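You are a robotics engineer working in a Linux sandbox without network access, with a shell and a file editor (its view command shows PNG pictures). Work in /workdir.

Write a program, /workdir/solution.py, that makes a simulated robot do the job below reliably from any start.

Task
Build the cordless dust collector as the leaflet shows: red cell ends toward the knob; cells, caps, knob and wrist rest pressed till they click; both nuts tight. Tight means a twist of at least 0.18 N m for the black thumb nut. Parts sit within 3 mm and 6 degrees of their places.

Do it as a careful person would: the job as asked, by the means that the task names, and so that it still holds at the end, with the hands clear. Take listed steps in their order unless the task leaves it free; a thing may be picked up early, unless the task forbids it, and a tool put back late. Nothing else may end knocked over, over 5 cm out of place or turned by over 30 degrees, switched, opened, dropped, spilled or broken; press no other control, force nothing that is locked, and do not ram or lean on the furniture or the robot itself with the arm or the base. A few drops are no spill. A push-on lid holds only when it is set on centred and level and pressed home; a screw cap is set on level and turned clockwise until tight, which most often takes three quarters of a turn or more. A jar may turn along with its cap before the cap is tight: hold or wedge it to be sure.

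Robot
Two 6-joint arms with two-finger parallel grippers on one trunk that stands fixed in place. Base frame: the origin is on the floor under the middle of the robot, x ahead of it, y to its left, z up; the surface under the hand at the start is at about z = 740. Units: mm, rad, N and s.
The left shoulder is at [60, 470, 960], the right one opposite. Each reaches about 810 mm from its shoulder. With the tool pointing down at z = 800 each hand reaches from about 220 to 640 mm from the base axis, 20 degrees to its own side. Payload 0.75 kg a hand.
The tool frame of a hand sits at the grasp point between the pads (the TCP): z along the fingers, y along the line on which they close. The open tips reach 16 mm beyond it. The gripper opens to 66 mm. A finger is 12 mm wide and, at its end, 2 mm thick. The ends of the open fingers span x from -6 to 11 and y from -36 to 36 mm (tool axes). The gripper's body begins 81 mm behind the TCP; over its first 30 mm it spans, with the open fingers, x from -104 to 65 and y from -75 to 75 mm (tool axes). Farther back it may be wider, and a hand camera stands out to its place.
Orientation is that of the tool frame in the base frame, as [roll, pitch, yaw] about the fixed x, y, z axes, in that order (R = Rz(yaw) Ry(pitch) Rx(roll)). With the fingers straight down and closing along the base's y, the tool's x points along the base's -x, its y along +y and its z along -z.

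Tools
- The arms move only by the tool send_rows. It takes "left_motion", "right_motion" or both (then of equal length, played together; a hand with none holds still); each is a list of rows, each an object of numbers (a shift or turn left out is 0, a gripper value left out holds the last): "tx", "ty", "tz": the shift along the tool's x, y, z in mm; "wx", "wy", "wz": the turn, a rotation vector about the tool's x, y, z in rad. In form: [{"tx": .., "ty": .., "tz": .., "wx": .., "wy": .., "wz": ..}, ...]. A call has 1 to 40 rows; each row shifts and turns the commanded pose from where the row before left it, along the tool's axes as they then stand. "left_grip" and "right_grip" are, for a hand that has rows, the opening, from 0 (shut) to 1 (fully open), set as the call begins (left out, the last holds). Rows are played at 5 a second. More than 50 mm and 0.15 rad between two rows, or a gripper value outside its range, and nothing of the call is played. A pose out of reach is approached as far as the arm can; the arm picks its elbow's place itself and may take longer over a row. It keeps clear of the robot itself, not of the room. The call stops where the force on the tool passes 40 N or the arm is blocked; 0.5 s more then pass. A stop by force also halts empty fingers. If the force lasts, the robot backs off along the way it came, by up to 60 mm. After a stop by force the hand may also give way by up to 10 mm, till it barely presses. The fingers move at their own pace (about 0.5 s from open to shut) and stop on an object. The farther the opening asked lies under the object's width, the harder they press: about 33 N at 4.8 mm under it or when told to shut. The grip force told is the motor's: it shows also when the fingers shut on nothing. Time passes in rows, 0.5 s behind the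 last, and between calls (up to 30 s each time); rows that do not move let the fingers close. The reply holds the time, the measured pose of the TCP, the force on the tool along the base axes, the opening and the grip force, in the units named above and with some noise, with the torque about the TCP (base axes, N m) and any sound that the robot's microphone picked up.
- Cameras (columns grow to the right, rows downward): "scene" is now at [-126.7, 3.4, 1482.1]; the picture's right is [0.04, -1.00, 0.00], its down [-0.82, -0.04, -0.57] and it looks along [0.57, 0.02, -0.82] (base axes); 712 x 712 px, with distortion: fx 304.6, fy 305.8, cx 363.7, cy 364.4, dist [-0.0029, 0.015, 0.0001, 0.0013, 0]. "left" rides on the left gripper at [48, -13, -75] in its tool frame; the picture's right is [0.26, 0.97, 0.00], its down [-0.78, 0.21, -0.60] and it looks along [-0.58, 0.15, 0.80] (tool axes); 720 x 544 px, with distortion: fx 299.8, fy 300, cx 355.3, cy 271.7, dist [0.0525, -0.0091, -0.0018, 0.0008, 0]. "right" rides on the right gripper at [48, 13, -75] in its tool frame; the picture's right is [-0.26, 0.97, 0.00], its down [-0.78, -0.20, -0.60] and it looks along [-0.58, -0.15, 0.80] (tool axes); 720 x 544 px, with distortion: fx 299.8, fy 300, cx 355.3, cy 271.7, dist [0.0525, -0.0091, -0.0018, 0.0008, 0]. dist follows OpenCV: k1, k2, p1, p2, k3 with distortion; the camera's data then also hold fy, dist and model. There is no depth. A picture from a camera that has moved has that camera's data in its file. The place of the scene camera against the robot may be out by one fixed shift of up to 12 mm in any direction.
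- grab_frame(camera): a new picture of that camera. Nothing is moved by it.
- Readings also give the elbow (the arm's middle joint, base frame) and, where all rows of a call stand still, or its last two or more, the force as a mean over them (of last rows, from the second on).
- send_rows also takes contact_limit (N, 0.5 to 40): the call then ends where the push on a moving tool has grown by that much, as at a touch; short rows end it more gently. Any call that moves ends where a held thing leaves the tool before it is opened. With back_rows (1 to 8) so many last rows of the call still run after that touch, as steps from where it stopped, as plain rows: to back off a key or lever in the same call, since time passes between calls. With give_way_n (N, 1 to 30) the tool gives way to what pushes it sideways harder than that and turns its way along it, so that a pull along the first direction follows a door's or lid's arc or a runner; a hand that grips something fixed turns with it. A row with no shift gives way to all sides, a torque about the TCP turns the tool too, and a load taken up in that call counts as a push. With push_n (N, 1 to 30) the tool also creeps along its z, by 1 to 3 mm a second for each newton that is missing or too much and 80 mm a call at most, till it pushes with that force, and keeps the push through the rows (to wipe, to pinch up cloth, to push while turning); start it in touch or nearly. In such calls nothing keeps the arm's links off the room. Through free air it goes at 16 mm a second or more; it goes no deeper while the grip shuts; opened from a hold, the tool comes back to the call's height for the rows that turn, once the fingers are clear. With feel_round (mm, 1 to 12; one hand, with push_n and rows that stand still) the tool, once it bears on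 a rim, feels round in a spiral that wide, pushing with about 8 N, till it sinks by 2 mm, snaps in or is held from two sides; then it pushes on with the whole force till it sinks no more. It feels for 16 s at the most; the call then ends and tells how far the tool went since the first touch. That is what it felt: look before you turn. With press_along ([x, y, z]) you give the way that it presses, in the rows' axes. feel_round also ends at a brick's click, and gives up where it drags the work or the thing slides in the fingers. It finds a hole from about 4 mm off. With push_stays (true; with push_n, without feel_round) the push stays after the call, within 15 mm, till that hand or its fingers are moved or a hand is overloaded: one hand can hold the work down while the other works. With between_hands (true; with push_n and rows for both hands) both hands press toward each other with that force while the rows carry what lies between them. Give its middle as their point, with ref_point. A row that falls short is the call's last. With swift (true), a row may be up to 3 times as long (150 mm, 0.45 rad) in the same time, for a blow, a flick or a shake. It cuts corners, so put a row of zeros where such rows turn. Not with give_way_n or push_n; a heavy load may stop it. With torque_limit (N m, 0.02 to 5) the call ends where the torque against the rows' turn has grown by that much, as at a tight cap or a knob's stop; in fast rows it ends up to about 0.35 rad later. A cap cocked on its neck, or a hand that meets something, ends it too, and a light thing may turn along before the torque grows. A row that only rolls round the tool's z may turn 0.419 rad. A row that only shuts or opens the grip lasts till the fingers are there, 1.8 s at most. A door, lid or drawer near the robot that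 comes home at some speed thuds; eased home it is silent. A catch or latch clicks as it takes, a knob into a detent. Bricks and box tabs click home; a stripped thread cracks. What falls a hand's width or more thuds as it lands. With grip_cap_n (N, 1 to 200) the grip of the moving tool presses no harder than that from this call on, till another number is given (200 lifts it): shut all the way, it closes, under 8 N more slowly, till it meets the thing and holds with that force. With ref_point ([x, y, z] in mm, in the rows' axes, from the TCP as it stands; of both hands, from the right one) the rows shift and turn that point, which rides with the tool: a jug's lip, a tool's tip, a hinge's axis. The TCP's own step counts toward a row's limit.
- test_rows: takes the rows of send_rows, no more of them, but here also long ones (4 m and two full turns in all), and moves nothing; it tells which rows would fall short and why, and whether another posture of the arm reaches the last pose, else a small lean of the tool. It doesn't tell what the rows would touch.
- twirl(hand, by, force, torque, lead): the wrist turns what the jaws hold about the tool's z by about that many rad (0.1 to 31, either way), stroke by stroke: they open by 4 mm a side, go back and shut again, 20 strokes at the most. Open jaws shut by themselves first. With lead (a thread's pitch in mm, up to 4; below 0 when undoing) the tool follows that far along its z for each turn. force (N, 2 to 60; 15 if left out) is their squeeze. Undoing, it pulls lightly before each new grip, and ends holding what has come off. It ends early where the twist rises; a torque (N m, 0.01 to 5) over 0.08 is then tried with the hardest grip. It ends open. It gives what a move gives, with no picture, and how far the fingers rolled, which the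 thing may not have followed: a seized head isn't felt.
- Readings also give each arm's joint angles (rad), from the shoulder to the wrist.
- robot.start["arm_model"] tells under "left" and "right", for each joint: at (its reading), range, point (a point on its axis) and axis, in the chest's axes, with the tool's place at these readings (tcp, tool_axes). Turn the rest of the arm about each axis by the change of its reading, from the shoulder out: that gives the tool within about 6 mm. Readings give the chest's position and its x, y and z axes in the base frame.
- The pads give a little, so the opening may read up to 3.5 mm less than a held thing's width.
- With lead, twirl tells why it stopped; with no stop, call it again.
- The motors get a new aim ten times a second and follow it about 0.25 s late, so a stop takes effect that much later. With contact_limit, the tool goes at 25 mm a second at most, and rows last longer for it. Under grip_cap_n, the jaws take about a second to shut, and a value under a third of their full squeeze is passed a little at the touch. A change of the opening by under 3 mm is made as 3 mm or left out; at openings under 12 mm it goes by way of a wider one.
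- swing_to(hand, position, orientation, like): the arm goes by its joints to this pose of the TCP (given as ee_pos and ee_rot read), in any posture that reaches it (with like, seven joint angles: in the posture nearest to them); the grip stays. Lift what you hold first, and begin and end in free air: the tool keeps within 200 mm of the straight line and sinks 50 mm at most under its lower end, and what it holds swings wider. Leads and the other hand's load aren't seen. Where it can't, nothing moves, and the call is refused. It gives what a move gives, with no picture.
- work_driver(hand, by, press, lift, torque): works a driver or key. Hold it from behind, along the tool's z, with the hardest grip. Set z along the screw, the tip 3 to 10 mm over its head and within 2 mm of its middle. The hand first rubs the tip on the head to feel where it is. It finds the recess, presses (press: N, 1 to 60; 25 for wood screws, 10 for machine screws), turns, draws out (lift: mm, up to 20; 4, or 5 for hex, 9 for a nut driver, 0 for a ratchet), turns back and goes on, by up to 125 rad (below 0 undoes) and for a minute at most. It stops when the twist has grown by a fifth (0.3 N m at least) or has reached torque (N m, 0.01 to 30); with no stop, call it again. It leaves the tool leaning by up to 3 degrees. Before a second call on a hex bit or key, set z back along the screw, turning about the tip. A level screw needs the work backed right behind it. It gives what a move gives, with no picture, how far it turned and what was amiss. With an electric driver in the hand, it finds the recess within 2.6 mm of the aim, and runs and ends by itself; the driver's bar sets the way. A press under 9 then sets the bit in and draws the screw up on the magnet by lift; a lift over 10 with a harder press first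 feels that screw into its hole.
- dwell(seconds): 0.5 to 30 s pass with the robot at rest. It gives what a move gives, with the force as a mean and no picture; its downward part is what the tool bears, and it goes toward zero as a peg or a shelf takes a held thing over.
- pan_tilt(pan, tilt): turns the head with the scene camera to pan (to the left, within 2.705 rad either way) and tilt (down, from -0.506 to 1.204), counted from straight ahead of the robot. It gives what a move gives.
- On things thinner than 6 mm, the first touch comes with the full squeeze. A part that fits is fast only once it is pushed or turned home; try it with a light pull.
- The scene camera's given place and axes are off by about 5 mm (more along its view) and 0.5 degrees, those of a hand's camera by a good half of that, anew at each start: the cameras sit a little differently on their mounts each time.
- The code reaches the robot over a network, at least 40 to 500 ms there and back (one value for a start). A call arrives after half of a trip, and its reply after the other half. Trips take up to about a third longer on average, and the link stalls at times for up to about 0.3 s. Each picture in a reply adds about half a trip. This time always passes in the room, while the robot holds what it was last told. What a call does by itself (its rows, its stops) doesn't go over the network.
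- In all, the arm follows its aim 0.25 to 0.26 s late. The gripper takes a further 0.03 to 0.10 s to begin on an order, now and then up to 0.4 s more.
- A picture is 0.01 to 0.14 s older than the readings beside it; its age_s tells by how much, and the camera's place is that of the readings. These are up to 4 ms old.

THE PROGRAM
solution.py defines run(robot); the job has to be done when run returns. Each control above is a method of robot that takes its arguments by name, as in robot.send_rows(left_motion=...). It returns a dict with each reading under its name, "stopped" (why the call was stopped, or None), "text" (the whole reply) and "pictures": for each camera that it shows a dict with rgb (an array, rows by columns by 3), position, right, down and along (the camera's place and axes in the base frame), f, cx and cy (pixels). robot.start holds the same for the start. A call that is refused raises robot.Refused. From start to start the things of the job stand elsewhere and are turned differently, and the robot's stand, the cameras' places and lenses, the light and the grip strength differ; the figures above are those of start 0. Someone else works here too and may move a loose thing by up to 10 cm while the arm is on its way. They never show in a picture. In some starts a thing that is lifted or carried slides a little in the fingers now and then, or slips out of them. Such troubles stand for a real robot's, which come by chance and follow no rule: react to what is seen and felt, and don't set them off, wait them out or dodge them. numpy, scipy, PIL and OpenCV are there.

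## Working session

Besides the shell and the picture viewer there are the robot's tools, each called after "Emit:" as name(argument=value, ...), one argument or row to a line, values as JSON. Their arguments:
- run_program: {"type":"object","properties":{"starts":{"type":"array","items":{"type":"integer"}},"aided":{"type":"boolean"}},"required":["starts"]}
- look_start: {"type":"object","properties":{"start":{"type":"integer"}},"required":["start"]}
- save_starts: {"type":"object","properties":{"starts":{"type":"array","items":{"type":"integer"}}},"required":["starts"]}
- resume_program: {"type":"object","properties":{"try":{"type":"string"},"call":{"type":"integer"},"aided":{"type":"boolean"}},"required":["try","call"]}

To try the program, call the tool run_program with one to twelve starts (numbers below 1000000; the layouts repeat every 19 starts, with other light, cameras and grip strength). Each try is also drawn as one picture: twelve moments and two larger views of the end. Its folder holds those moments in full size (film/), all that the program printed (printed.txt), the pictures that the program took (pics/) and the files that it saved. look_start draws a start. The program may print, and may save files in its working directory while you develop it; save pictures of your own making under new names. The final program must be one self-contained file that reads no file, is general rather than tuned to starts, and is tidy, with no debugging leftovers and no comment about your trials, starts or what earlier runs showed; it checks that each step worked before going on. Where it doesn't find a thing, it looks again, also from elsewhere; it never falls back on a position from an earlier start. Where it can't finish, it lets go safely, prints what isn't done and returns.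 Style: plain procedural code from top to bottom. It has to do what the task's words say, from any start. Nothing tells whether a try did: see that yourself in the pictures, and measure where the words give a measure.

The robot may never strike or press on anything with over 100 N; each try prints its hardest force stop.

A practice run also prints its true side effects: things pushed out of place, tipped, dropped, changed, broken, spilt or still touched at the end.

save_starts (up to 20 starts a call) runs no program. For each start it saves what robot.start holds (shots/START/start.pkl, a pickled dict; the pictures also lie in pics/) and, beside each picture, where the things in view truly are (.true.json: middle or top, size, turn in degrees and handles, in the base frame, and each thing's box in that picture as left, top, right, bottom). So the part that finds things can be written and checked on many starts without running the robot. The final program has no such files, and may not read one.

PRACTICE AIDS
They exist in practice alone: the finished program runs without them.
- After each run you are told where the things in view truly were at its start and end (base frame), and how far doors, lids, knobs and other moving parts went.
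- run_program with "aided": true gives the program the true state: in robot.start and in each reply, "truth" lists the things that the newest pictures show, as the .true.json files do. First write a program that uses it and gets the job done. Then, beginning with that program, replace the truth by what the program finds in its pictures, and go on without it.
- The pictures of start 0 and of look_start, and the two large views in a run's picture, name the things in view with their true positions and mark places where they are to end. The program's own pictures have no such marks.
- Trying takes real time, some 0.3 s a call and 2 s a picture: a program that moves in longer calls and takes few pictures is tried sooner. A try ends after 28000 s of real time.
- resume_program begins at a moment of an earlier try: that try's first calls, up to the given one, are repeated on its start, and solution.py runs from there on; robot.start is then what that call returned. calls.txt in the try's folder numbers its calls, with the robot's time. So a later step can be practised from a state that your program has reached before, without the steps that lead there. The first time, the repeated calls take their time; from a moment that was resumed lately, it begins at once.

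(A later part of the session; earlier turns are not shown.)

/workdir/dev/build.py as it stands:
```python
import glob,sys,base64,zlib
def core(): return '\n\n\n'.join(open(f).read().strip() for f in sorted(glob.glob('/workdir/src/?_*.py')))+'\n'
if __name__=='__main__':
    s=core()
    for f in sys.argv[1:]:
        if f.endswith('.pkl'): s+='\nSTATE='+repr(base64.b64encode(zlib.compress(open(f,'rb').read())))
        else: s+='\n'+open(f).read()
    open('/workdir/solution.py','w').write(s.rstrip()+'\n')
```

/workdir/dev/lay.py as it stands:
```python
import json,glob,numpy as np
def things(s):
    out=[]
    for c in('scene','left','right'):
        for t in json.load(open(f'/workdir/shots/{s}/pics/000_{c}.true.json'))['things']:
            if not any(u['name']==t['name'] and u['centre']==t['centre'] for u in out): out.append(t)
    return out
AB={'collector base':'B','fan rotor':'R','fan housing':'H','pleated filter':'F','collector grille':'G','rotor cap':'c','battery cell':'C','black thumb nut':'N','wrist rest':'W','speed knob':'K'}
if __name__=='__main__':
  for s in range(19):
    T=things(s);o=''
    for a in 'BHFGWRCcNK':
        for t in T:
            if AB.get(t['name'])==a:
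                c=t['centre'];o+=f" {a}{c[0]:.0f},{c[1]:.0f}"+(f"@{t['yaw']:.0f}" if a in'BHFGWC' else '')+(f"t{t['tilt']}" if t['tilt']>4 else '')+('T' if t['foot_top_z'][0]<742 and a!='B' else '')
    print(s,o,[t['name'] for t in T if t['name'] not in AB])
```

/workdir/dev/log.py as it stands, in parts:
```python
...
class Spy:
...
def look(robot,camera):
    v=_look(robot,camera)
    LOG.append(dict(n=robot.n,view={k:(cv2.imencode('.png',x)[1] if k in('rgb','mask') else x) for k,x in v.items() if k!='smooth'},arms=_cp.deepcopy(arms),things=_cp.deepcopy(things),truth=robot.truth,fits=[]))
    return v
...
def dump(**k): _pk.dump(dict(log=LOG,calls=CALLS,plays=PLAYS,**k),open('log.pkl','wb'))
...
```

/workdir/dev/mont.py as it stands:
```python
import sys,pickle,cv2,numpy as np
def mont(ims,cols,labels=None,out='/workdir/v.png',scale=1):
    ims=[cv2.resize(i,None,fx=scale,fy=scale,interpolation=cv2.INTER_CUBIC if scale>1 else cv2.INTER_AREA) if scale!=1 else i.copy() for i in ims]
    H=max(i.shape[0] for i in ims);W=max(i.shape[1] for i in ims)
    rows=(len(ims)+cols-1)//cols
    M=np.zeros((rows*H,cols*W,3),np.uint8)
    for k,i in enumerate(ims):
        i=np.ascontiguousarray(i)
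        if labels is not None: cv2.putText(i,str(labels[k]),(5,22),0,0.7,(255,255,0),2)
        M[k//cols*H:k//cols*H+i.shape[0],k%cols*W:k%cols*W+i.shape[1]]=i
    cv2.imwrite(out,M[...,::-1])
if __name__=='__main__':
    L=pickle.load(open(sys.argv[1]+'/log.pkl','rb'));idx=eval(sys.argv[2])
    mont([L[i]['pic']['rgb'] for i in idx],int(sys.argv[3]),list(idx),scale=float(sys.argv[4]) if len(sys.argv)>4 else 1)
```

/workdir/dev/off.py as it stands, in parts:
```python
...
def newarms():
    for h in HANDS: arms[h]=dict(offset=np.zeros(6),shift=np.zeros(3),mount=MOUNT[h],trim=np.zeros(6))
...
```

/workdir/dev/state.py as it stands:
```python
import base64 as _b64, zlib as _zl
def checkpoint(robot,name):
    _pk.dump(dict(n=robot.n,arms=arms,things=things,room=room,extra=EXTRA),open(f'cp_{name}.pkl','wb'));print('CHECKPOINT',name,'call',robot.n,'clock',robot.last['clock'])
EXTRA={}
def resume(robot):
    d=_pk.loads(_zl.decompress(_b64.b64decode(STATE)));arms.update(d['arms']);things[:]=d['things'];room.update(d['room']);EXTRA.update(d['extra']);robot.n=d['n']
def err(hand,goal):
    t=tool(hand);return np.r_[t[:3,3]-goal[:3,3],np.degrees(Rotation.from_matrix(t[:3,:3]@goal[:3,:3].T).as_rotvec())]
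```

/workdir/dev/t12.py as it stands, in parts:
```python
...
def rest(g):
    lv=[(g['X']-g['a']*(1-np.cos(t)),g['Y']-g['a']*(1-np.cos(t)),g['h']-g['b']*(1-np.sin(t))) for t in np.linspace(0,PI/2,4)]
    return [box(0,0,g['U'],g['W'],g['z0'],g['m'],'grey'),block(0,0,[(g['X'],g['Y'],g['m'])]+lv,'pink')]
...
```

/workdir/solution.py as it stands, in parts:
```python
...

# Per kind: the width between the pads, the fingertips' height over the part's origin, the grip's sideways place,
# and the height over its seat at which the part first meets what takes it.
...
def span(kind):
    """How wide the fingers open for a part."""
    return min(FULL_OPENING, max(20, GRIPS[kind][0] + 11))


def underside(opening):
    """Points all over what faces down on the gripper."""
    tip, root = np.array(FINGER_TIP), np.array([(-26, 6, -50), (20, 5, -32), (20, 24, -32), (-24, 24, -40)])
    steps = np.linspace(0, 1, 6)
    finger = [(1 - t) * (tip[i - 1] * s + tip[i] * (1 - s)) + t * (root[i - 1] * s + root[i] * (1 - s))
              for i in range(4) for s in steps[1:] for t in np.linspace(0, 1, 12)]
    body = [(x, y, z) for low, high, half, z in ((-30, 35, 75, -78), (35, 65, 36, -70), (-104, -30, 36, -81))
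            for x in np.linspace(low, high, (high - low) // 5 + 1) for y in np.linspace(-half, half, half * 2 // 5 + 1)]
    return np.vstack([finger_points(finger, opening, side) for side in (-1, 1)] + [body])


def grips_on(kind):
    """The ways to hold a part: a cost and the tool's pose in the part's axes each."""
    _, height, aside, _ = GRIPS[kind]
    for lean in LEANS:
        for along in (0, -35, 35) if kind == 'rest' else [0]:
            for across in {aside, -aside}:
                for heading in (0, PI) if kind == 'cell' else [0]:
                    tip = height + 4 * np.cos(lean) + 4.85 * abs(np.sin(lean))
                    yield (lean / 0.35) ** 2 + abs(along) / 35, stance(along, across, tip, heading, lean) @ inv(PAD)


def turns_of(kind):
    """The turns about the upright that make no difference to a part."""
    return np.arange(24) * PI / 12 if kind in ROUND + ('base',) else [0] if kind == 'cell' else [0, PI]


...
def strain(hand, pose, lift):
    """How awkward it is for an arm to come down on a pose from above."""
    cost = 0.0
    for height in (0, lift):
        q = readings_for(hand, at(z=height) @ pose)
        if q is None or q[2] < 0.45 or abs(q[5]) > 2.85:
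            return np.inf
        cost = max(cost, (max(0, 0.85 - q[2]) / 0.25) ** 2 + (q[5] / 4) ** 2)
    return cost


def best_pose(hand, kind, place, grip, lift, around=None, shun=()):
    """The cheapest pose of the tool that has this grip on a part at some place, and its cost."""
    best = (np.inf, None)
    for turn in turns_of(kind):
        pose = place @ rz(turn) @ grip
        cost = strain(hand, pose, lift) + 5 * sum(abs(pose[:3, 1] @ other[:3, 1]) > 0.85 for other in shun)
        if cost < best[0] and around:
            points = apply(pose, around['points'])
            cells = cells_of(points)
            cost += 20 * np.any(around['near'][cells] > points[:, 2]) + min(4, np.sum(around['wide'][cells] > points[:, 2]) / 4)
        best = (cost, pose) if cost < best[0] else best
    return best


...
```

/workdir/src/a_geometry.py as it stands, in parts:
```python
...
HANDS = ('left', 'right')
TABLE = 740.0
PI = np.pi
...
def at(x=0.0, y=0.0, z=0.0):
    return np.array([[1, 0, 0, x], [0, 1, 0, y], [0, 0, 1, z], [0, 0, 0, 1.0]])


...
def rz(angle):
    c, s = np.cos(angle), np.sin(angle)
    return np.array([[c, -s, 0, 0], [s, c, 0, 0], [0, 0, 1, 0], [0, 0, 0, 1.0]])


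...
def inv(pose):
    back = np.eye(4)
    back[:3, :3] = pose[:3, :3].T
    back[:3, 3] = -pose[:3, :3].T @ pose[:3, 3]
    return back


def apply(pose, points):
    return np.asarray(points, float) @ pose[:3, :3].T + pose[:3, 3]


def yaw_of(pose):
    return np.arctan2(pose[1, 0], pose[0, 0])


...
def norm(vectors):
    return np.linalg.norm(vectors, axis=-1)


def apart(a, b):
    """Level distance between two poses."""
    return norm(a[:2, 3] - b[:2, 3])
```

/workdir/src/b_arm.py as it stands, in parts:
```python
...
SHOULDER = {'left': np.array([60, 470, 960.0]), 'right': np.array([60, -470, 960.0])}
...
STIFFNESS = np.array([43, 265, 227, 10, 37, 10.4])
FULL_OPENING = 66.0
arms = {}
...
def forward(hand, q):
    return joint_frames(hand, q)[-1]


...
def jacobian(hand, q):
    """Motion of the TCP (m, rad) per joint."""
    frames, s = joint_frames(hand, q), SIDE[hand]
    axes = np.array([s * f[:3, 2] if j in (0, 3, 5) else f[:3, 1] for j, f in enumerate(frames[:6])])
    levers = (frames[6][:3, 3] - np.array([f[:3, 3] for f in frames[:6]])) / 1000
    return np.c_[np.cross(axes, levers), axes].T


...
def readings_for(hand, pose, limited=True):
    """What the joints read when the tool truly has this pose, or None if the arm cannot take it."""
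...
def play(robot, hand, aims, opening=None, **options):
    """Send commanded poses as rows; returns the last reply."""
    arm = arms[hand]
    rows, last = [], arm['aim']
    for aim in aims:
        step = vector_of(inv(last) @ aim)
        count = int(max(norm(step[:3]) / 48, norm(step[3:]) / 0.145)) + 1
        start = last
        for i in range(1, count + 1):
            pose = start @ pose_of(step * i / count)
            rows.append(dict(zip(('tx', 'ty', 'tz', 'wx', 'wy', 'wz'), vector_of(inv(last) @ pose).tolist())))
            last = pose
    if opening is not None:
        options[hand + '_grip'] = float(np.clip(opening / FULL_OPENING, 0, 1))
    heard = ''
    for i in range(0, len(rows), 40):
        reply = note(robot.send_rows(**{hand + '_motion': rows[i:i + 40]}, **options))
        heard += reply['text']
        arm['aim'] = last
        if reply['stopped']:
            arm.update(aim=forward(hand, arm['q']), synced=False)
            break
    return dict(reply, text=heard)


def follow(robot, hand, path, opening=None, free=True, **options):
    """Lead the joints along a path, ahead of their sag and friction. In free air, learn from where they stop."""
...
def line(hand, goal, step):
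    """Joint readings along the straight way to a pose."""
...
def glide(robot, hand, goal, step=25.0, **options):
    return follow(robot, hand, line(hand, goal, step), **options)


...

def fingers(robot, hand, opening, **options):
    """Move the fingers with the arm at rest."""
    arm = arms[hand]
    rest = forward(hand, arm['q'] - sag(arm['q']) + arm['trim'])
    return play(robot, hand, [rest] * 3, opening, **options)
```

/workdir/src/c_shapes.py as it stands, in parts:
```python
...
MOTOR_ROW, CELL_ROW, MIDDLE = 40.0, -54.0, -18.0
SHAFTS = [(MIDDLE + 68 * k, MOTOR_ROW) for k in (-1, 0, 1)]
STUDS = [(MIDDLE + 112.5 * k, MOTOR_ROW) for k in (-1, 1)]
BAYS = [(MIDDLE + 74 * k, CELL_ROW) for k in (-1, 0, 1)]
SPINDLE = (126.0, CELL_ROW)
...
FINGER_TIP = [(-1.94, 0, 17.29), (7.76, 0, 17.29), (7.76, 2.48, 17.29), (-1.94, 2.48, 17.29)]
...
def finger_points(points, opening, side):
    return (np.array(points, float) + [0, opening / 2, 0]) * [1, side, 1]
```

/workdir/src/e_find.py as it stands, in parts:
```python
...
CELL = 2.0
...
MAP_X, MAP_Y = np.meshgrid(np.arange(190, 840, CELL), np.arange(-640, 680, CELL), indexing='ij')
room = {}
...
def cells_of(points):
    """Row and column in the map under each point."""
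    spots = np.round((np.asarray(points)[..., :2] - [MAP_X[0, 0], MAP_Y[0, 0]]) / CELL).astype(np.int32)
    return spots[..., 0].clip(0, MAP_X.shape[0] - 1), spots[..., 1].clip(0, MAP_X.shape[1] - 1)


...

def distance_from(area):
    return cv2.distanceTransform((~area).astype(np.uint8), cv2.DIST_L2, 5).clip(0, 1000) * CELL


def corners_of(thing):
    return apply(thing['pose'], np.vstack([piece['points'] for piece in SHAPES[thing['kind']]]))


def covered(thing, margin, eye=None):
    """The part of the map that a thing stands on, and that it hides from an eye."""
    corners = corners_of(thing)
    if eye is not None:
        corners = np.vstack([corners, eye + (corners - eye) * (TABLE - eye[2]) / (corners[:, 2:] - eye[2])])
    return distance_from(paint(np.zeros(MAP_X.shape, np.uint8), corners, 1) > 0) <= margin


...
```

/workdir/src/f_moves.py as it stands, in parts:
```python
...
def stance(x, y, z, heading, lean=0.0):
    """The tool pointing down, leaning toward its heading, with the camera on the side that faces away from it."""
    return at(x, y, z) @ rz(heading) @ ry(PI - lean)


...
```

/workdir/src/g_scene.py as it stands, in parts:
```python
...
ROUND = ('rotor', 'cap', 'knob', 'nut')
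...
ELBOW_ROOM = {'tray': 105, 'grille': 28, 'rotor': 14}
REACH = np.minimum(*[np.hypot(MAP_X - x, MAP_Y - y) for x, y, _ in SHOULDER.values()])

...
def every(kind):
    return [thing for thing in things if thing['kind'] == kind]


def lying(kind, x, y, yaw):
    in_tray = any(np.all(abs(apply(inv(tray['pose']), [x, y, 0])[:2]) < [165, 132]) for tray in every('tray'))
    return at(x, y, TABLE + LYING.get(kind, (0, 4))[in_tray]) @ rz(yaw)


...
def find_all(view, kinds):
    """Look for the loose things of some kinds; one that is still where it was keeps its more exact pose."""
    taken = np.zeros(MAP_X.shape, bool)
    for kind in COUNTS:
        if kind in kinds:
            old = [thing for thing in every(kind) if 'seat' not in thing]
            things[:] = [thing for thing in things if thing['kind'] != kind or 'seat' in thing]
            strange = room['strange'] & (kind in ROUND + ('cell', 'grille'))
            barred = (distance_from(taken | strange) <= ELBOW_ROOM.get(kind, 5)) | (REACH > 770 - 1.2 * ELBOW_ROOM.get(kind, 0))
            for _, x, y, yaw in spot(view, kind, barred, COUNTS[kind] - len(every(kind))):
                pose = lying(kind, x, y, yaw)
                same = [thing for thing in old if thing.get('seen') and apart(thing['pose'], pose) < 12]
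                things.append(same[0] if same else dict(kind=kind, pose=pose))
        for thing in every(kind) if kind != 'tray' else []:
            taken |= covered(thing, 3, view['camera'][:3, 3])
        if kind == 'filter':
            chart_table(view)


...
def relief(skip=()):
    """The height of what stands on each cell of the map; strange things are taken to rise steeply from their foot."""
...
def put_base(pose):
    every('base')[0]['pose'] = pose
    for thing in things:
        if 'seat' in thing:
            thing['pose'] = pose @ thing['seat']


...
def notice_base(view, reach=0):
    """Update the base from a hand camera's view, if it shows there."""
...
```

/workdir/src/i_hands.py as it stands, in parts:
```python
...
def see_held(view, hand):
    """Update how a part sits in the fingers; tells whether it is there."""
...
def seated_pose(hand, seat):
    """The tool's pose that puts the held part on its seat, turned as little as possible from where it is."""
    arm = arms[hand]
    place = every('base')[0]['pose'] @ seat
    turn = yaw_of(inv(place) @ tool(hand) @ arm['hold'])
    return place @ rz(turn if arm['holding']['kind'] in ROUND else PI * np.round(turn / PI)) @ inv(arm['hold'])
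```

View /workdir/v.png

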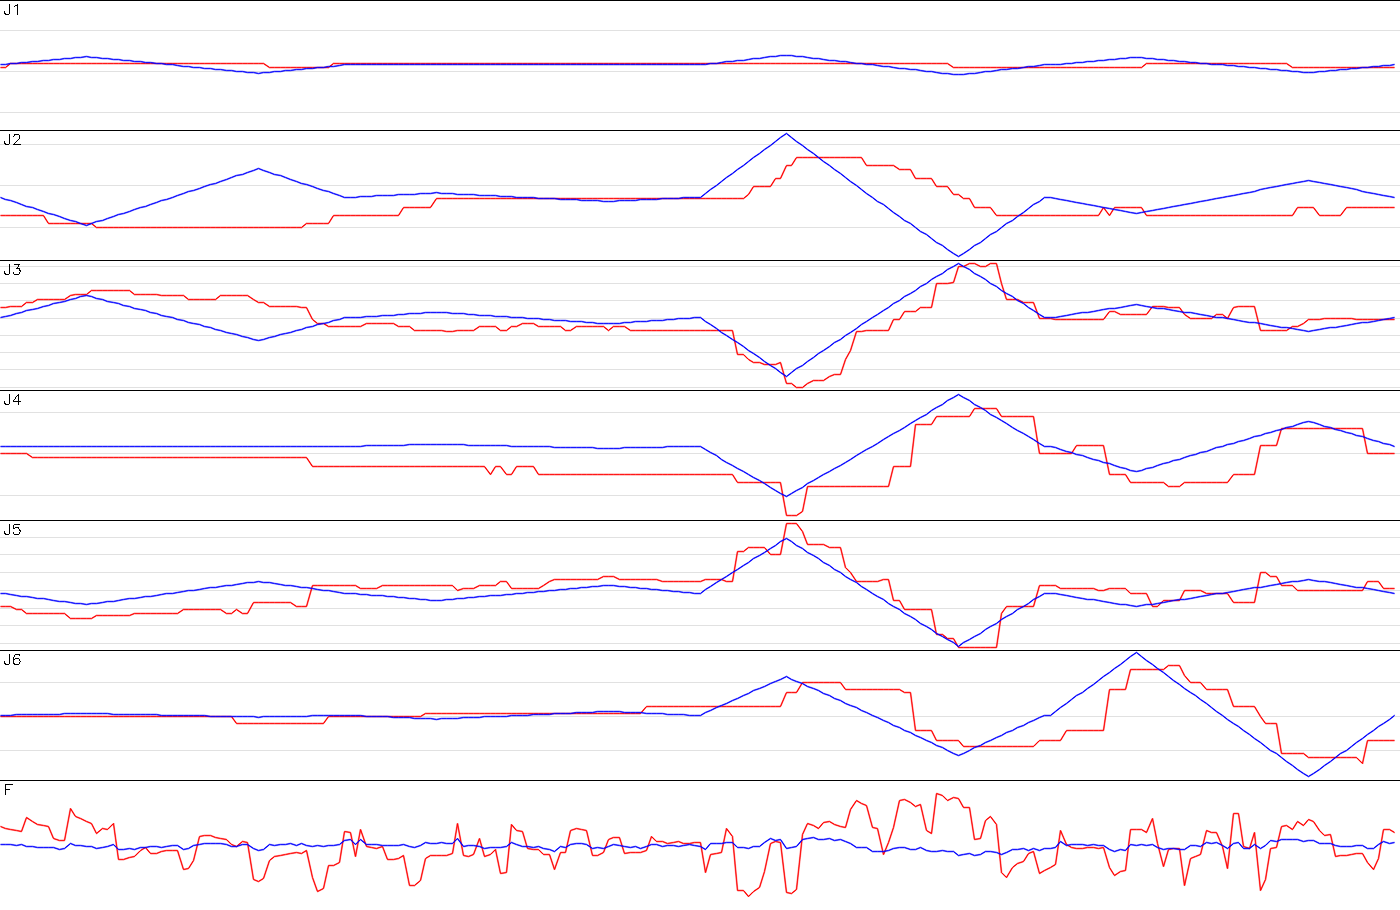

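```bash
cd /workdir && cat > dev/x7.py <<'EOF'
def run(robot):
    robot=Spy(robot);resume(robot);hand='right';arm=arms[hand];seat=at(*SHAFTS[2],12);rng=np.random.default_rng(0)
    def see():
        v=look(robot,hand);a=see_held(v,hand);b=notice_base(v);return seated_pose(hand,seat)
    try:
        goal=seated_pose(hand,seat)
        for i in range(16):
            off=at(*rng.normal(0,.3,2)) if i>7 else at()
            glide(robot,hand,at(z=27.5)@off@goal,3);goal=see();n=0
            while n<6 and norm(err(hand,at(z=27)@off@goal)[:3]*[1,1,.3])>.45: glide(robot,hand,at(z=27)@off@goal,5);n+=1
            e0=err(hand,goal)
            for z in (25,23,21):
                glide(robot,hand,at(z=z)@off@goal,5,free=False);e1=err(hand,goal)
                if z==25: e25=e1
            goal=see();e2=err(hand,goal)
            print(i,n,e0[:3],e25[:3],'end',e1[:3],'seen',e2,arm['force'])
    finally: dump()
EOF
python3 dev/build.py dev/log.py dev/state.py runs/010_start0/cp_hover.pkl dev/x7.py
```

```text
(no output)
```

Emit:
resume_program(
  try="010_start0",
  call=36,
)

```text
start 0: the program ran to its end; ended at 205 s after 168 calls; force stops 0; side effects: dust rotor2 is still touched; picture: runs/014_start0/film.png
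truly, at the start (base frame, mm): collector base middle [431.0, 62.0, 793.0], turned -88.0 degrees; fan rotor middle [539.0, -160.0, 753.0], turned -90.0 degrees; fan rotor middle [538.0, -248.0, 753.0], turned -90.0 degrees; fan rotor middle [538.0, -336.0, 753.0], turned -90.0 degrees; fan housing middle [543.0, 372.0, 780.0], turned -88.0 degrees; pleated filter middle [431.0, 368.0, 764.0], turned -88.0 degrees; collector grille middle [323.0, 365.0, 760.0], turned -88.0 degrees; rotor cap middle [464.0, -140.0, 751.0], turned -90.0 degrees; rotor cap middle [464.0, -183.0, 751.0], turned -90.0 degrees; rotor cap middle [464.0, -226.0, 751.0], turned -90.0 degrees; battery cell middle [392.0, -160.0, 757.0], turned -90.0 degrees; battery cell middle [392.0, -248.0, 757.0], turned -90.0 degrees; battery cell middle [459.0, -413.0, 749.0], turned 8.0 degrees; black thumb nut middle [366.0, -366.0, 751.0], turned -24.0 degrees; black thumb nut middle [463.0, -313.0, 751.0], turned -90.0 degrees; wrist rest middle [303.0, -247.0, 767.0], turned -90.0 degrees
truly, at the end (base frame, mm): collector base middle [431.0, 62.0, 793.0], turned -88.0 degrees; fan rotor middle [539.0, -160.0, 753.0], turned -90.0 degrees; fan rotor middle [538.0, -248.0, 753.0], turned -90.0 degrees; fan rotor middle [474.0, 16.0, 806.0], turned -30.0 degrees; fan housing middle [543.0, 372.0, 780.0], turned -88.0 degrees; pleated filter middle [431.0, 368.0, 764.0], turned -88.0 degrees; collector grille middle [323.0, 365.0, 760.0], turned -88.0 degrees; rotor cap middle [464.0, -140.0, 751.0], turned -90.0 degrees; rotor cap middle [463.0, -183.0, 751.0], turned -90.0 degrees; rotor cap middle [463.0, -227.0, 751.0], turned -90.0 degrees; battery cell middle [392.0, -160.0, 757.0],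 turned -90.0 degrees; battery cell middle [391.0, -248.0, 757.0], turned -90.0 degrees; battery cell middle [459.0, -413.0, 749.0], turned 8.0 degrees; black thumb nut middle [365.0, -366.0, 751.0], turned -24.0 degrees; black thumb nut middle [462.0, -313.0, 751.0], turned -90.0 degrees; wrist rest middle [303.0, -247.0, 767.0], turned -90.0 degrees
0 6 [ 0.43 -0.31 25.17] [-0.63 -1.36 25.47] end [-0.18 -0.83 22.06] seen [ 0.42  0.09 22.46 -0.57 -0.16  0.  ] [ -9.7 -10.9   1.4]
1 0 [-0.14  0.12 25.81] [-0.24 -0.5  25.71] end [ 0.22 -0.87 23.82] seen [ 0.79  0.52 24.53 -0.27  0.09  0.  ] [-1.3 -1.8  5.6]
2 0 [ 0.37  0.06 26.31] [-0.47 -0.73 26.02] end [-0.39 -0.7  23.85] seen [ 0.4   0.14 24.24 -0.03 -0.27 -0.  ] [-9.2 -8.5  3.9]
3 6 [ 0.09 -1.04 25.63] [ 0.22  1.09 26.37] end [ 1.03  0.8  24.71] seen [ 1.24  1.84 25.26  0.25 -0.28 -0.  ] [-8.5 -7.7  4.9]
4 6 [ 0.09 -0.35 27.86] [ 0.24  0.68 25.23] end [ 0.76  1.11 24.57] seen [ 1.56  2.06 25.2   0.65 -0.14  0.  ] [-9.6 -8.3  5.2]
5 6 [ 0.8  -0.01 28.45] [ 0.58 -0.17 25.18] end [ 2.    1.21 24.87] seen [ 2.44  2.18 25.29  0.21 -0.31 -0.  ] [12.9 12.8  0.2]
6 6 [-0.06  1.25 29.13] [-0.34  0.73 24.66] end [ 2.56  3.03 24.55] seen [ 3.24  3.72 25.3   0.73 -0.4  -0.  ] [4.4 3.6 7.1]
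7 6 [ 0.07  0.66 27.85] [-0.17 -0.11 25.27] end [ 0.03 -0.54 23.54] seen [ 0.97  0.72 24.35 -0.69  0.76 -0.  ] [-9.  -9.4  5.9]
8 3 [ 0.15 -0.23 26.51] [ 1.48 -0.82 26.46] end [ 1.92 -0.19 24.73] seen [ 2.49  0.87 25.24  0.12 -0.22 -0.  ] [ -9.1 -11.2   5.9]
9 6 [ 2.46  1.01 28.97] [-0.15 -0.82 24.97] end [ 0.26 -0.52 24.49] seen [ 0.78  0.21 24.82  0.01  0.07  0.  ] [-14.6 -15.6   4. ]
10 6 [ 0.28  0.01 27.29] [ 1.03  1.35 26.77] end [ 0.58  1.67 24.86] seen [ 1.01  2.6  25.33  0.46 -0.56 -0.  ] [-5.9 -6.2  6.7]
11 2 [ 0.55  0.1  28.04] [ 0.48  1.42 24.69] end [ 3.14  2.32 24.84] seen [ 3.7   3.42 25.31  0.73 -0.44 -0.  ] [3.1 4.3 9.5]
12 6 [-0.14 -0.53 27.  ] [ 0.04 -1.47 24.95] end [ 1.07  0.09 24.84] seen [ 1.6   0.76 25.3   0.2  -0.45 -0.  ] [-2.  -2.3  5.7]
13 6 [-0.37  0.24 26.68] [-0.75 -0.38 26.09] end [ 0.08  0.25 24.85] seen [ 0.33  1.3  25.28 -0.05 -0.03  0.  ] [1.  0.3 7.5]
14 1 [-0.78 -0.18 26.88] [-0.49 -1.46 23.72] end [-0.76 -1.12 21.59] seen [-0.21  0.03 22.18  0.02  0.27  0.  ] [-10.8 -11.4   1.2]
15 6 [-0.34  0.8  28.57] [ 0.74 -0.36 24.92] end [ 1.08  0.37 24.87] seen [ 1.57  1.29 25.4   0.42 -0.06  0.  ] [-6.  -7.1  4.6]
```

```bash
cd /workdir && python3 - <<'EOF'
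import re
p='src/b_arm.py';s=open(p).read()
s=s.replace("""        if reply['stopped']:
            arm.update(aim=forward(hand, arm['q']), synced=False)
            break""","""        if reply['stopped'] or 'push_n' in options:
            arm.update(aim=forward(hand, arm['q']), synced=False)
            break""")
s=s.replace('''def fingers(robot, hand, opening, **options):
    """Move the fingers with the arm at rest."""''','''def push(robot, hand, goal, force, rows=3):
    """Lead the joints to a pose and so far beyond it that they press straight down there with about that force."""
    q = line(hand, goal, 100)[-1]
    bend = jacobian(hand, q)[:3].T @ [0, 0, -force] / STIFFNESS
    return follow(robot, hand, [q + bend * share for share in np.linspace(0, 1, rows + 1)[1:]], free=False)


def fingers(robot, hand, opening=None, **options):
    """Let the arm come to rest where it is, and move the fingers."""''')
open(p,'w').write(s)
EOF
cat > src/h_plan.py <<'EOF'
# ---------------------------------------------------------------- choosing grips, stopping places and the base's place

# Per kind: the width between the pads, the fingertips' height over the part's origin and how far they reach down
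# beside it, the grip's sideways place, and the height over its seat at which the part first meets what takes it.
GRIPS = {'base': (26, 0, 23, 0, 0), 'rotor': (26, 9.5, 8.5, 0, 25), 'cap': (17.6, 2.5, 11.5, 0, 7), 'cell': (17.7, -4.5, 13.5, 0, 8),
         'knob': (23.8, 3, 17, 0, 10), 'rest': (56, 22, 24, 0, 20), 'housing': (3.8, 49, 23, 40.4, 86),
         'filter': (5.7, 12.5, 11.5, 0, 27), 'grille': (5.6, 4, 13, 0, 14), 'nut': (25.8, 3.5, 10.5, 0, 12)}
LEANS = np.radians([0, 8, -8, 15, -15, 21, -21, 27, -27, 32, 37, 42])
PAD = at(3.3, 0, 13.3)

SEATS = {'rotor': [at(*spot, 12) for spot in SHAFTS], 'cap': [at(*spot, 30) for spot in SHAFTS],
         'cell': [at(*spot, 12.5) for spot in BAYS], 'knob': [at(*SPINDLE, 1)], 'rest': [at(MIDDLE, CELL_ROW, 0)],
         'housing': [at(MIDDLE, MOTOR_ROW, 0)], 'filter': [at(MIDDLE, MOTOR_ROW, 45.5)],
         'grille': [at(MIDDLE, MOTOR_ROW, 72)], 'nut': [at(*spot, 73.5) for spot in STUDS]}


def span(kind):
    """How wide the fingers open for a part."""
    return min(FULL_OPENING, max(20, GRIPS[kind][0] + 11))


def underside(opening):
    """Points all over what faces down on the gripper."""
    tip, root = np.array(FINGER_TIP), np.array([(-26, 6, -50), (20, 5, -32), (20, 24, -32), (-24, 24, -40)])
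    steps = np.linspace(0, 1, 6)
    finger = [(1 - t) * (tip[i - 1] * s + tip[i] * (1 - s)) + t * (root[i - 1] * s + root[i] * (1 - s))
              for i in range(4) for s in steps[1:] for t in np.linspace(0, 1, 12)]
    body = [(x, y, z) for low, high, half, z in ((-30, 35, 75, -78), (35, 65, 36, -70), (-104, -30, 36, -81))
            for x in np.linspace(low, high, (high - low) // 5 + 1) for y in np.linspace(-half, half, half * 2 // 5 + 1)]
    return np.vstack([finger_points(finger, opening, side) for side in (-1, 1)] + [body])


def grips_on(kind):
    """The ways to hold a part: a cost and the tool's pose in the part's axes each."""
    _, height, _, aside, _ = GRIPS[kind]
    for lean in LEANS:
        for along in (0, -35, 35) if kind == 'rest' else [0]:
            for across in {aside, -aside}:
                for heading in (0, PI) if kind == 'cell' else [0]:
                    tip = height + 4 * np.cos(lean) + 4.85 * abs(np.sin(lean))
                    yield (lean / 0.35) ** 2 + abs(along) / 35, stance(along, across, tip, heading, lean) @ inv(PAD)


def turns_of(kind):
    """The turns about the upright that make no difference to a part."""
    return np.arange(24) * PI / 12 if kind in ROUND + ('base',) else [0] if kind == 'cell' else [0, PI]


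def obstacles(thing):
    heights = relief([thing])
    return dict(points=underside(span(thing['kind'])), near=cv2.dilate(heights, disc(2)), wide=cv2.dilate(heights, disc(8)))


def strain(hand, pose, lift):
    """How awkward it is for an arm to come down on a pose from above."""
    cost = 0.0
    for height in (0, lift):
        q = readings_for(hand, at(z=height) @ pose)
        if q is None or q[2] < 0.45 or abs(q[5]) > 2.85:
            return np.inf
        cost = max(cost, (max(0, 0.85 - q[2]) / 0.25) ** 2 + (q[5] / 4) ** 2)
    return cost


def best_pose(hand, kind, place, grip, lift, around, shun=()):
    """The cheapest pose of the tool that has this grip on a part at some place, and its cost."""
    best = (np.inf, None)
    for turn in turns_of(kind):
        pose = place @ rz(turn) @ grip
        cost = strain(hand, pose, lift) + 5 * sum(abs(pose[:3, 1] @ other[:3, 1]) > 0.85 for other in shun)
        if cost < best[0]:
            points = apply(pose, around['points'])
            cells = cells_of(points)
            cost += 20 * np.any(around['near'][cells] > points[:, 2]) + min(4, np.sum(around['wide'][cells] > points[:, 2]) / 4)
        best = (cost, pose) if cost < best[0] else best
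    return best


def way_to_move(thing, start, end, around, lift):
    """The cheapest way to take a part from one place to another in one grip."""
    kind, best = thing['kind'], dict(cost=np.inf)
    for hand in HANDS:
        if max(apart(place, at(*SHOULDER[hand])) for place in (start, end)) < 790:
            for cost, grip in grips_on(kind):
                if cost < best['cost']:
                    put, down = best_pose(hand, kind, end, grip, lift + 10, around)
                    if cost + put < best['cost']:
                        take, up = best_pose(hand, kind, start, grip, 40, around, thing.get('shun', ()))
                        if cost + put + take < best['cost']:
                            best = dict(cost=cost + put + take, thing=thing, hand=hand, grip=grip, up=up, down=down, end=end)
    return best


def stopping_places(thing, count=6):
    """Level, free places on the table or the base that both hands can reach."""
    kind, heights = thing['kind'], relief([thing])
    radius = norm(corners_of(dict(kind=kind, pose=at()))[:, :2]).max()
    level = cv2.dilate(heights, disc(radius + 5)) - cv2.erode(heights, disc(radius + 5)) < 1.2
    wood = (distance_from(~room['bare']) > radius) & (MAP_X > room['edge'] + radius + 25) & (heights == TABLE)
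    firm = np.any([covered(t, 0) for t in things if t['kind'] == 'base' or t['kind'] == 'grille' and 'seat' in t], 0)
    soft = np.any([covered(t, 0) for t in things if t['kind'] in ('rest', 'housing', 'filter')], 0) & (heights < TABLE + 92)
    far = np.where(level & (wood | firm & ~soft), np.maximum(*REACHES), np.inf)
    places = []
    while len(places) < count and far.min() < 720:
        i = np.unravel_index(far.argmin(), far.shape)
        for yaw in np.arange(-3, 5) * PI / 4 if kind == 'cell' else [0]:
            places.append(at(MAP_X[i], MAP_Y[i], heights[i] + (8.8 if kind == 'cell' else 0)) @ rz(yaw))
        count += 7 * (kind == 'cell')
        far[np.hypot(MAP_X - MAP_X[i], MAP_Y - MAP_Y[i]) < 35] = np.inf
    return places


def next_move(kind):
    """The move toward the hardest free seat of a kind: straight there, or to a stop where the grip can be changed."""
    base, options = every('base')[0]['pose'], []
    for seat in free_seats(kind):
        ways = []
        for thing in loose(kind):
            around, mouth = obstacles(thing), GRIPS[kind][4]
            ways.append(dict(way_to_move(thing, thing['pose'], base @ seat, around, mouth), seat=seat))
        if min(way['cost'] for way in ways) > 4 and kind in ROUND + ('cell',):
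            for thing in loose(kind):
                around = obstacles(thing)
                for place in stopping_places(thing):
                    first = way_to_move(thing, thing['pose'], place, around, 10)
                    extra = 2 + 3 * thing.get('stops', 0)
                    if first['cost'] + extra < min(way['cost'] for way in ways):
                        second = way_to_move(thing, place, base @ seat, around, mouth)
                        ways.append(dict(first, seat=None, cost=max(first['cost'], second['cost']) + extra))
        options.append(min(ways, key=lambda way: way['cost']))
    return max(options, key=lambda way: way['cost'])


def reach_cost(hand, kind, spots, axis):
    """A quick guess at how hard it is to hold a part over some spots, lying along an axis."""
    leans = np.radians(np.arange(-26, 43, 4))[:, None]
    to_spots = spots - SHOULDER[hand][:2]
    if kind in ROUND + ('base',):
        wrist = norm(to_spots) - (150 if kind == 'nut' else 200) * np.sin(leans)
    else:
        along, across = abs(to_spots @ axis), abs(to_spots @ [-axis[1], axis[0]]) - GRIPS[kind][3]
        wrist = np.hypot(along - 200 * np.sin(leans), across)
    return ((leans / 0.35) ** 2 + (np.maximum(0, wrist - (545 if kind == 'housing' else 565)) / 14) ** 2).min(0)


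def best_shift(kinds):
    """The level shift of the base, over free table, that brings the seats of some kinds best into reach; and its gain."""
    base = every('base')[0]
    others = [covered(thing, 0) for thing in things if thing is not base and 'seat' not in thing]
    space = distance_from(np.any(others + [room['strange'] & (MAP_X > room['edge'] + 200)], 0))
    rim = apply(base['pose'], [(x, y, 0) for x in np.linspace(-145, 145, 30) for y in np.linspace(-90, 90, 19)])[:, :2]
    shifts = np.mgrid[-150:61:10, -100:101:10].reshape(2, -1).T.astype(float)
    free = np.ones(len(shifts), bool)
    for share in (0.25, 0.5, 0.75, 1):
        moved = rim + share * shifts[:, None]
        free &= space[cells_of(moved)].min(1) >= min(12, space[cells_of(rim)].min())
        free &= moved[..., 0].min(1) >= min(room['edge'] + 5, rim[:, 0].min())
    shifts = shifts[free]
    cost = norm(shifts) / 200
    for kind in kinds:
        for seat in free_seats(kind):
            by_hand = []
            for hand in HANDS:
                takes = [reach_cost(hand, kind, thing['pose'][None, :2, 3], thing['pose'][:2, 0])[0] for thing in loose(kind)]
                puts = reach_cost(hand, kind, (base['pose'] @ seat)[:2, 3] + shifts, base['pose'][:2, 0])
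                take = min(takes, default=0)
                by_hand.append(np.minimum(np.maximum(puts, take), puts + 3 if kind in ROUND + ('cell',) else np.inf))
            cost += np.minimum(*by_hand) ** 1.5 / 2
    return shifts[cost.argmin()], cost[norm(shifts).argmin()] - cost.min()
EOF
python3 - <<'EOF'
p='/workdir/src/g_scene.py';s=open(p).read()
s=s.replace("REACH = np.minimum(*[np.hypot(MAP_X - x, MAP_Y - y) for x, y, _ in SHOULDER.values()])","REACHES = [np.hypot(MAP_X - x, MAP_Y - y) for x, y, _ in SHOULDER.values()]")
s=s.replace("(REACH > 770","(np.minimum(*REACHES) > 770")
s=s.replace('''def lying(kind''','''def loose(kind):
    return [thing for thing in every(kind) if 'seat' not in thing]


def free_seats(kind):
    return [seat for seat in SEATS[kind] if not any(apart(seat, thing['seat']) < 10 for thing in every(kind) if 'seat' in thing)]


def lying(kind''')
s=s.replace("old = [thing for thing in every(kind) if 'seat' not in thing]","old = loose(kind)")
open(p,'w').write(s)
p='/workdir/src/e_find.py';s=open(p).read()
s=s.replace('''def distance_from(area)''','''def disc(radius):
    return cv2.getStructuringElement(cv2.MORPH_ELLIPSE, (2 * round(radius / CELL) + 1,) * 2)


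def distance_from(area)''')
open(p,'w').write(s)
EOF
cat > dev/t26.py <<'EOF'
from off import *
import lay
K={'B':'base','R':'rotor','H':'housing','F':'filter','G':'grille','c':'cap','C':'cell','N':'nut','W':'rest'}
def mock(s):
    newarms();things.clear();T=lay.things(s)
    for t in T:
        k=K.get(lay.AB.get(t['name']))
        if k: things.append(dict(kind=k,pose=at(*t['centre'][:2],{'base':760,'cell':t['centre'][2]}.get(k,t['foot_top_z'][0]))@rz(np.radians(t['yaw']))))
    W=every('rest')[0]['pose'];H=every('housing')[0]['pose'];G=every('grille')[0]['pose']
    things.append(dict(kind='tray',pose=at(z=-4)@W@at(0,128)));things.append(dict(kind='tray',pose=at(z=-4)@H@at(0,-112)))
    things.append(dict(kind='knob',pose=W@at(108,160)))
    e=min((230,280,330),key=lambda e:abs(W[0,3]-82-e))
    room.update(edge=e-6,strange=(MAP_X<e)|(MAP_X>e+460)&(abs(MAP_Y)<200))
    room['bare']=~room['strange']&~np.any([covered(t,10) for t in things],0)
def lean(w): return round(np.degrees(np.arccos(-w['up'][2,2])))*(1 if w['up'][2,0]<=1e-6 else -1)
if __name__=='__main__':
  for s in map(int,sys.argv[1:]):
    mock(s);o=f"{s} yaw{np.degrees(yaw_of(every('base')[0]['pose'])):.0f}";t0=time.time()
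    for group in (['rotor','cap','cell','knob'],['rest'],['housing','filter','grille','nut']):
        sh,gain=best_shift(group)
        if gain>1.5: put_base(at(*sh)@every('base')[0]['pose']);o+=f' [{sh[0]:.0f},{sh[1]:.0f} g{gain:.0f}]'
        for k in group:
            o+=' '+k[:3]
            while free_seats(k):
                w=next_move(k)
                if not np.isfinite(w['cost']): o+=' XXX';break
                o+=f" {w['hand'][0]}{lean(w)}"+(f"({w['cost']:.0f})" if w['cost']>4 else '')+('>' if w['seat'] is None else '')
                w['thing']['pose']=w['end']
                if w['seat'] is None: w['thing']['stops']=w['thing'].get('stops',0)+1
                else: w['thing']['seat']=w['seat']
    print(o,f'{time.time()-t0:.0f}s',flush=True)
EOF
cd dev; (python3 t26.py 0 1 2 3 4 5 6 7 8 9 > /tmp/a.txt 2>&1 &  python3 t26.py 10 11 12 13 14 15 16 17 18 > /tmp/b.txt 2>&1; wait); cat /tmp/a.txt /tmp/b.txt
```

```text
0 yaw-88 [-100,-100 g14] rot r8 r0 r0 cap r8 r0 r0 cel r0 r0 r0(24) kno r0(24) res r0 hou l8 fil l8 gri l8 nut r21 r0 1s
1 yaw-6 [-40,-40 g13] rot r21 r8 r0 cap r21 r8 r0 cel r0 r0 r0 kno r15 res r0 hou l0 fil l8 gri l8 nut r27 r0 1s
2 yaw-174 [-40,-70 g11] rot r15 r0 r8(4) cap r15 r0 r0 cel XXX kno r0 res r-21 hou l8 fil l-15 gri l-15 nut r21 r0 1s
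3 yaw5 [-30,-100 g17] rot r15 r0 r27 cap r15 r0 r0 cel r0 r0 r0(24) kno r8 res r0 hou l0 fil l0 gri l0 nut r21 r0 1s
4 yaw-169 [-20,-100 g13] rot r8 r21 r-27(7) cap r8 r0 r0 cel r21 r0 r0 kno r0 res r0 [0,100 g942] hou l32 fil XXX gri XXX nut r32 r15(22) 1s
5 yaw7 [-40,-50 g8] rot r27 r15> l0 r32 cap r27 r0> l0 r21 cel r-27 r-15 r0 kno r0(7)> l32(5) res r15 hou l0 fil l0 gri l0 nut r0> l8 r15(24)> l8 4s
6 yaw-86 [-100,-100 g14] rot r37 r21 r42(5) cap r37 r21 r15 cel r27 r8 r0(24) kno r0(24) res r8 hou l0 fil l0 gri l0 nut r8> l8 r0 2s
7 yaw-89 [-50,-60 g4] rot r8 r0 r8 cap r8 r0 r0 cel r0 r0 r0(4) kno r0(24) res r0 [-20,100 g11] hou l8 fil l8 gri l8 nut r32 r0 1s
8 yaw-163 rot r32(29)> l0 r32 r21 cap l27 r32 r21 cel l-21 XXX kno r27 res l21 hou l0 fil l0 gri l0 nut r0> l8 r15 2s
9 yaw-175 [-20,0 g3] rot r21 r8 r0 cap r21 r8 r0 cel XXX kno r0 [0,-20 g3] res r-15 [0,20 g25] hou l-21 fil l37(5) gri l37(5) nut r32 r0 1s
10 yaw-1 [-50,-80 g33] rot r15 r8 r32 cap r15 r8 r0 cel r0 r0 r0 kno r15 res r0 [0,30 g7] hou XXX fil l-27 gri l-27 nut r32 r0 1s
11 yaw91 [-60,-100 g21] rot r-8(5) r15 r21 cap r0 r8 r8 cel r-15 r0 r0(24) kno r37 res r0 [0,40 g2] hou l8 fil l15 gri l15 nut r21 r15(22) 2s
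12 yaw4 rot r21 r8 r21 cap r21 r8 r0 cel r8 r0 r0 kno r21 res r0 [-10,60 g3] hou l0 fil l0 gri l0 nut r0> l15 r8(22) 1s
13 yaw-90 [-130,-100 g19] rot r15 r0 r15 cap r15 r0 r0 cel r8 r0 r0(24) kno r21(5) res r0 [0,-60 g2] hou l8 fil l8 gri l8 nut r-21(23) r0(24) 3s
14 yaw-91 [-80,-100 g10] rot r8 r0 r21 cap r8 r0 r0 cel r0 r0 r0(24) kno r0(24) res r0 hou l8 fil l8 gri l-8 nut r15 r0 1s
15 yaw-90 [-40,-50 g2] rot r8 r0 r0 cap r8 r0 r0(24) cel r0 r0 r15 kno r0(4) res r0 [-70,30 g11] hou l15 fil l15 gri l15 nut r15 r0 2s
16 yaw-93 [-60,-90 g8] rot r8 r0 r0 cap r8 r-8 r0(24) cel r0 r0 r0(24) kno r0(24) res r0 [-50,30 g8] hou l8 fil l15 gri l15 nut r15 r0 2s
17 yaw-24 [-40,-100 g24] rot r15 r8 r21 cap r15 r8(24) r8(24) cel r0 r0 r0(24) kno r0 res r0 hou l0 fil l0 gri l0 nut r21 r15(22) 5s
18 yaw90 [-80,-100 g8] rot r0(4) r21 r27 cap r0 r0 r0 cel r0 r0 r0(24) kno r15 res r0 [0,70 g5] hou l8 fil l8 gri l8 nut r8 r0(24) 2s
```

```bash
cd /workdir && python3 - <<'EOF'
p='/workdir/src/h_plan.py';s=open(p).read()
s=s.replace("""    space = distance_from(np.any(others + [room['strange'] & (MAP_X > room['edge'] + 200)], 0))
""","""    taken = np.any(others + [room['strange'] & (MAP_X > room['edge'] + 200)], 0)
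    space = distance_from(taken) - distance_from(~taken)
""")
s=s.replace("min(12, space[cells_of(rim)].min())","min(10, space[cells_of(rim)].min() - 2)")
open(p,'w').write(s)
p='/workdir/dev/t26.py';s=open(p).read()
s=s.replace("W@at(0,128))","W@at(0,128)@rz(PI/2))").replace("H@at(0,-112))","H@at(0,-112)@rz(PI/2))")
open(p,'w').write(s)
EOF
cat > dev/p26.sh <<'EOF'
cd /workdir/dev; (python3 t26.py 0 1 2 3 4 5 6 7 8 9 > /tmp/a.txt 2>&1 &  python3 t26.py 10 11 12 13 14 15 16 17 18 > /tmp/b.txt 2>&1; wait); cat /tmp/a.txt /tmp/b.txt
EOF
bash dev/p26.sh
```

```text
0 yaw-88 [-100,-10 g8] rot r32 r15 r0 cap r27 r15 r0 cel r21 r8 r0 kno r0 res r8 hou l0 fil l0 gri l0 nut r0> r0 r0(6)> l0 2s
1 yaw-6 [-40,-70 g14] rot r15 r8 r0 cap r15 r8 r0 cel r0 r0 r0 kno r8(24) res r0 hou l8 fil l15 gri l15 nut r21 r0 1s
2 yaw-174 [-40,-60 g10] rot r15 r8 r0 cap r15 r8 r0 cel XXX kno r0 [0,-40 g6] res r-15 [0,30 g5] hou l8 fil l-15 gri l-15 nut r21 r0 1s
3 yaw5 [-30,-90 g16] rot r15 r8 r27 cap r15 r8 r0 cel r0 r0 r0 kno r15 res r0 hou l0 fil l0 gri l0 nut r21 r0 1s
4 yaw-169 [-20,-70 g11] rot r8 r15 r21 cap r8 r0 r0 cel r27 r8 r0 kno r0 res r8 [0,70 g552] hou l32 fil XXX gri XXX nut r32 r0 1s
5 yaw7 [-40,-80 g17] rot r32 r21 r32 cap r32 r21 r15 cel r-21 r-8 r0 kno r37(5) res r8 hou l0 fil l0 gri l0 nut r8> l8 r8 1s
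6 yaw-86 [-100,-10 g4] rot r15> l0 r32(5)> l0 r42(5) cap r27 r0> l0 r15> l0 cel l32 r32 r15 kno r0 res r21 hou l0 fil l0 gri l0 nut r21> l0 r27> l0 6s
7 yaw-89 [-70,-10 g3] rot r15 r0 r8 cap r15 r0 r0 cel r0 r0 r0 kno r0 res r0 hou l15 fil l21 gri l21 nut r21 r0 1s
8 yaw-163 [-30,-20 g3] rot r21> r15 l15 r27 cap l27 r27 r15 cel l-21 r-27(5)> l21 r-27(5)> l21 kno r21 res l21 hou l0 fil l0 gri l0 nut r8> l8 r8 3s
9 yaw-175 [-20,-60 g8] rot r8 r0 r21 cap r8 r0 r0 cel r-27 r15 r0 kno r0 res r15 [0,80 g205] hou l-15 fil l-27 gri l-27 nut r32 r0 1s
10 yaw-1 [-50,-100 g33] rot r15 r8 r32 cap r15 r0 r0 cel r0 r0 r0 kno r15 res r0 [0,50 g33] hou XXX fil l-27 gri l-27 nut r32 r0 1s
11 yaw91 [-60,0 g15] rot r21 r15 r21 cap r21 r8 r8 cel XXX kno r15> l0 res r15 hou l0 fil l0 gri l0 nut r32 r0 1s
12 yaw4 [-10,-40 g2] rot r15 r0 r21 cap r15 r0 r0 cel r0 r0 r0 kno r15 res r0 hou l-8 fil l-21 gri l-21 nut r21 r0 1s
13 yaw-90 [-130,-20 g11] rot r37 r21 r8 cap r37 r21 r8 cel r27 r8 r0 kno r0 res r8 hou l0 fil l0 gri l0 nut r0> r0 r0> l0 2s
14 yaw-91 [-90,-10 g7] rot r27 r8 r0 cap r21 r8 r0 cel r15 r0 r0 kno r0 res r0 hou l0 fil l0 gri l0 nut r37 r0 1s
15 yaw-90 [-80,0 g2] rot r8 r0 r0 cap r8 r0 r0 cel r0 r0 r0 kno r0 res r0 hou l15 fil l15 gri l15 nut r21 r0 1s
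16 yaw-93 [-100,-10 g7] rot r15 r0 r0 cap r15 r0 r0 cel r8 r0 r0 kno r0 res r0 hou l0 fil l8 gri l8 nut r27 r0 1s
17 yaw-24 [-40,0 g2] rot r37 r32 r32 cap r32 r32 r32 cel r-27 r-8 r0 kno r-21 res r-8 hou l0 fil l0 gri l0 nut r32 r0> l8 2s
18 yaw90 [-80,-10 g5] rot r0 r21 r27 cap r0 r0 r0 cel r-15 r0 r0 kno r37 res r0 hou l8 fil l8 gri l8 nut r15 r0 1s
```

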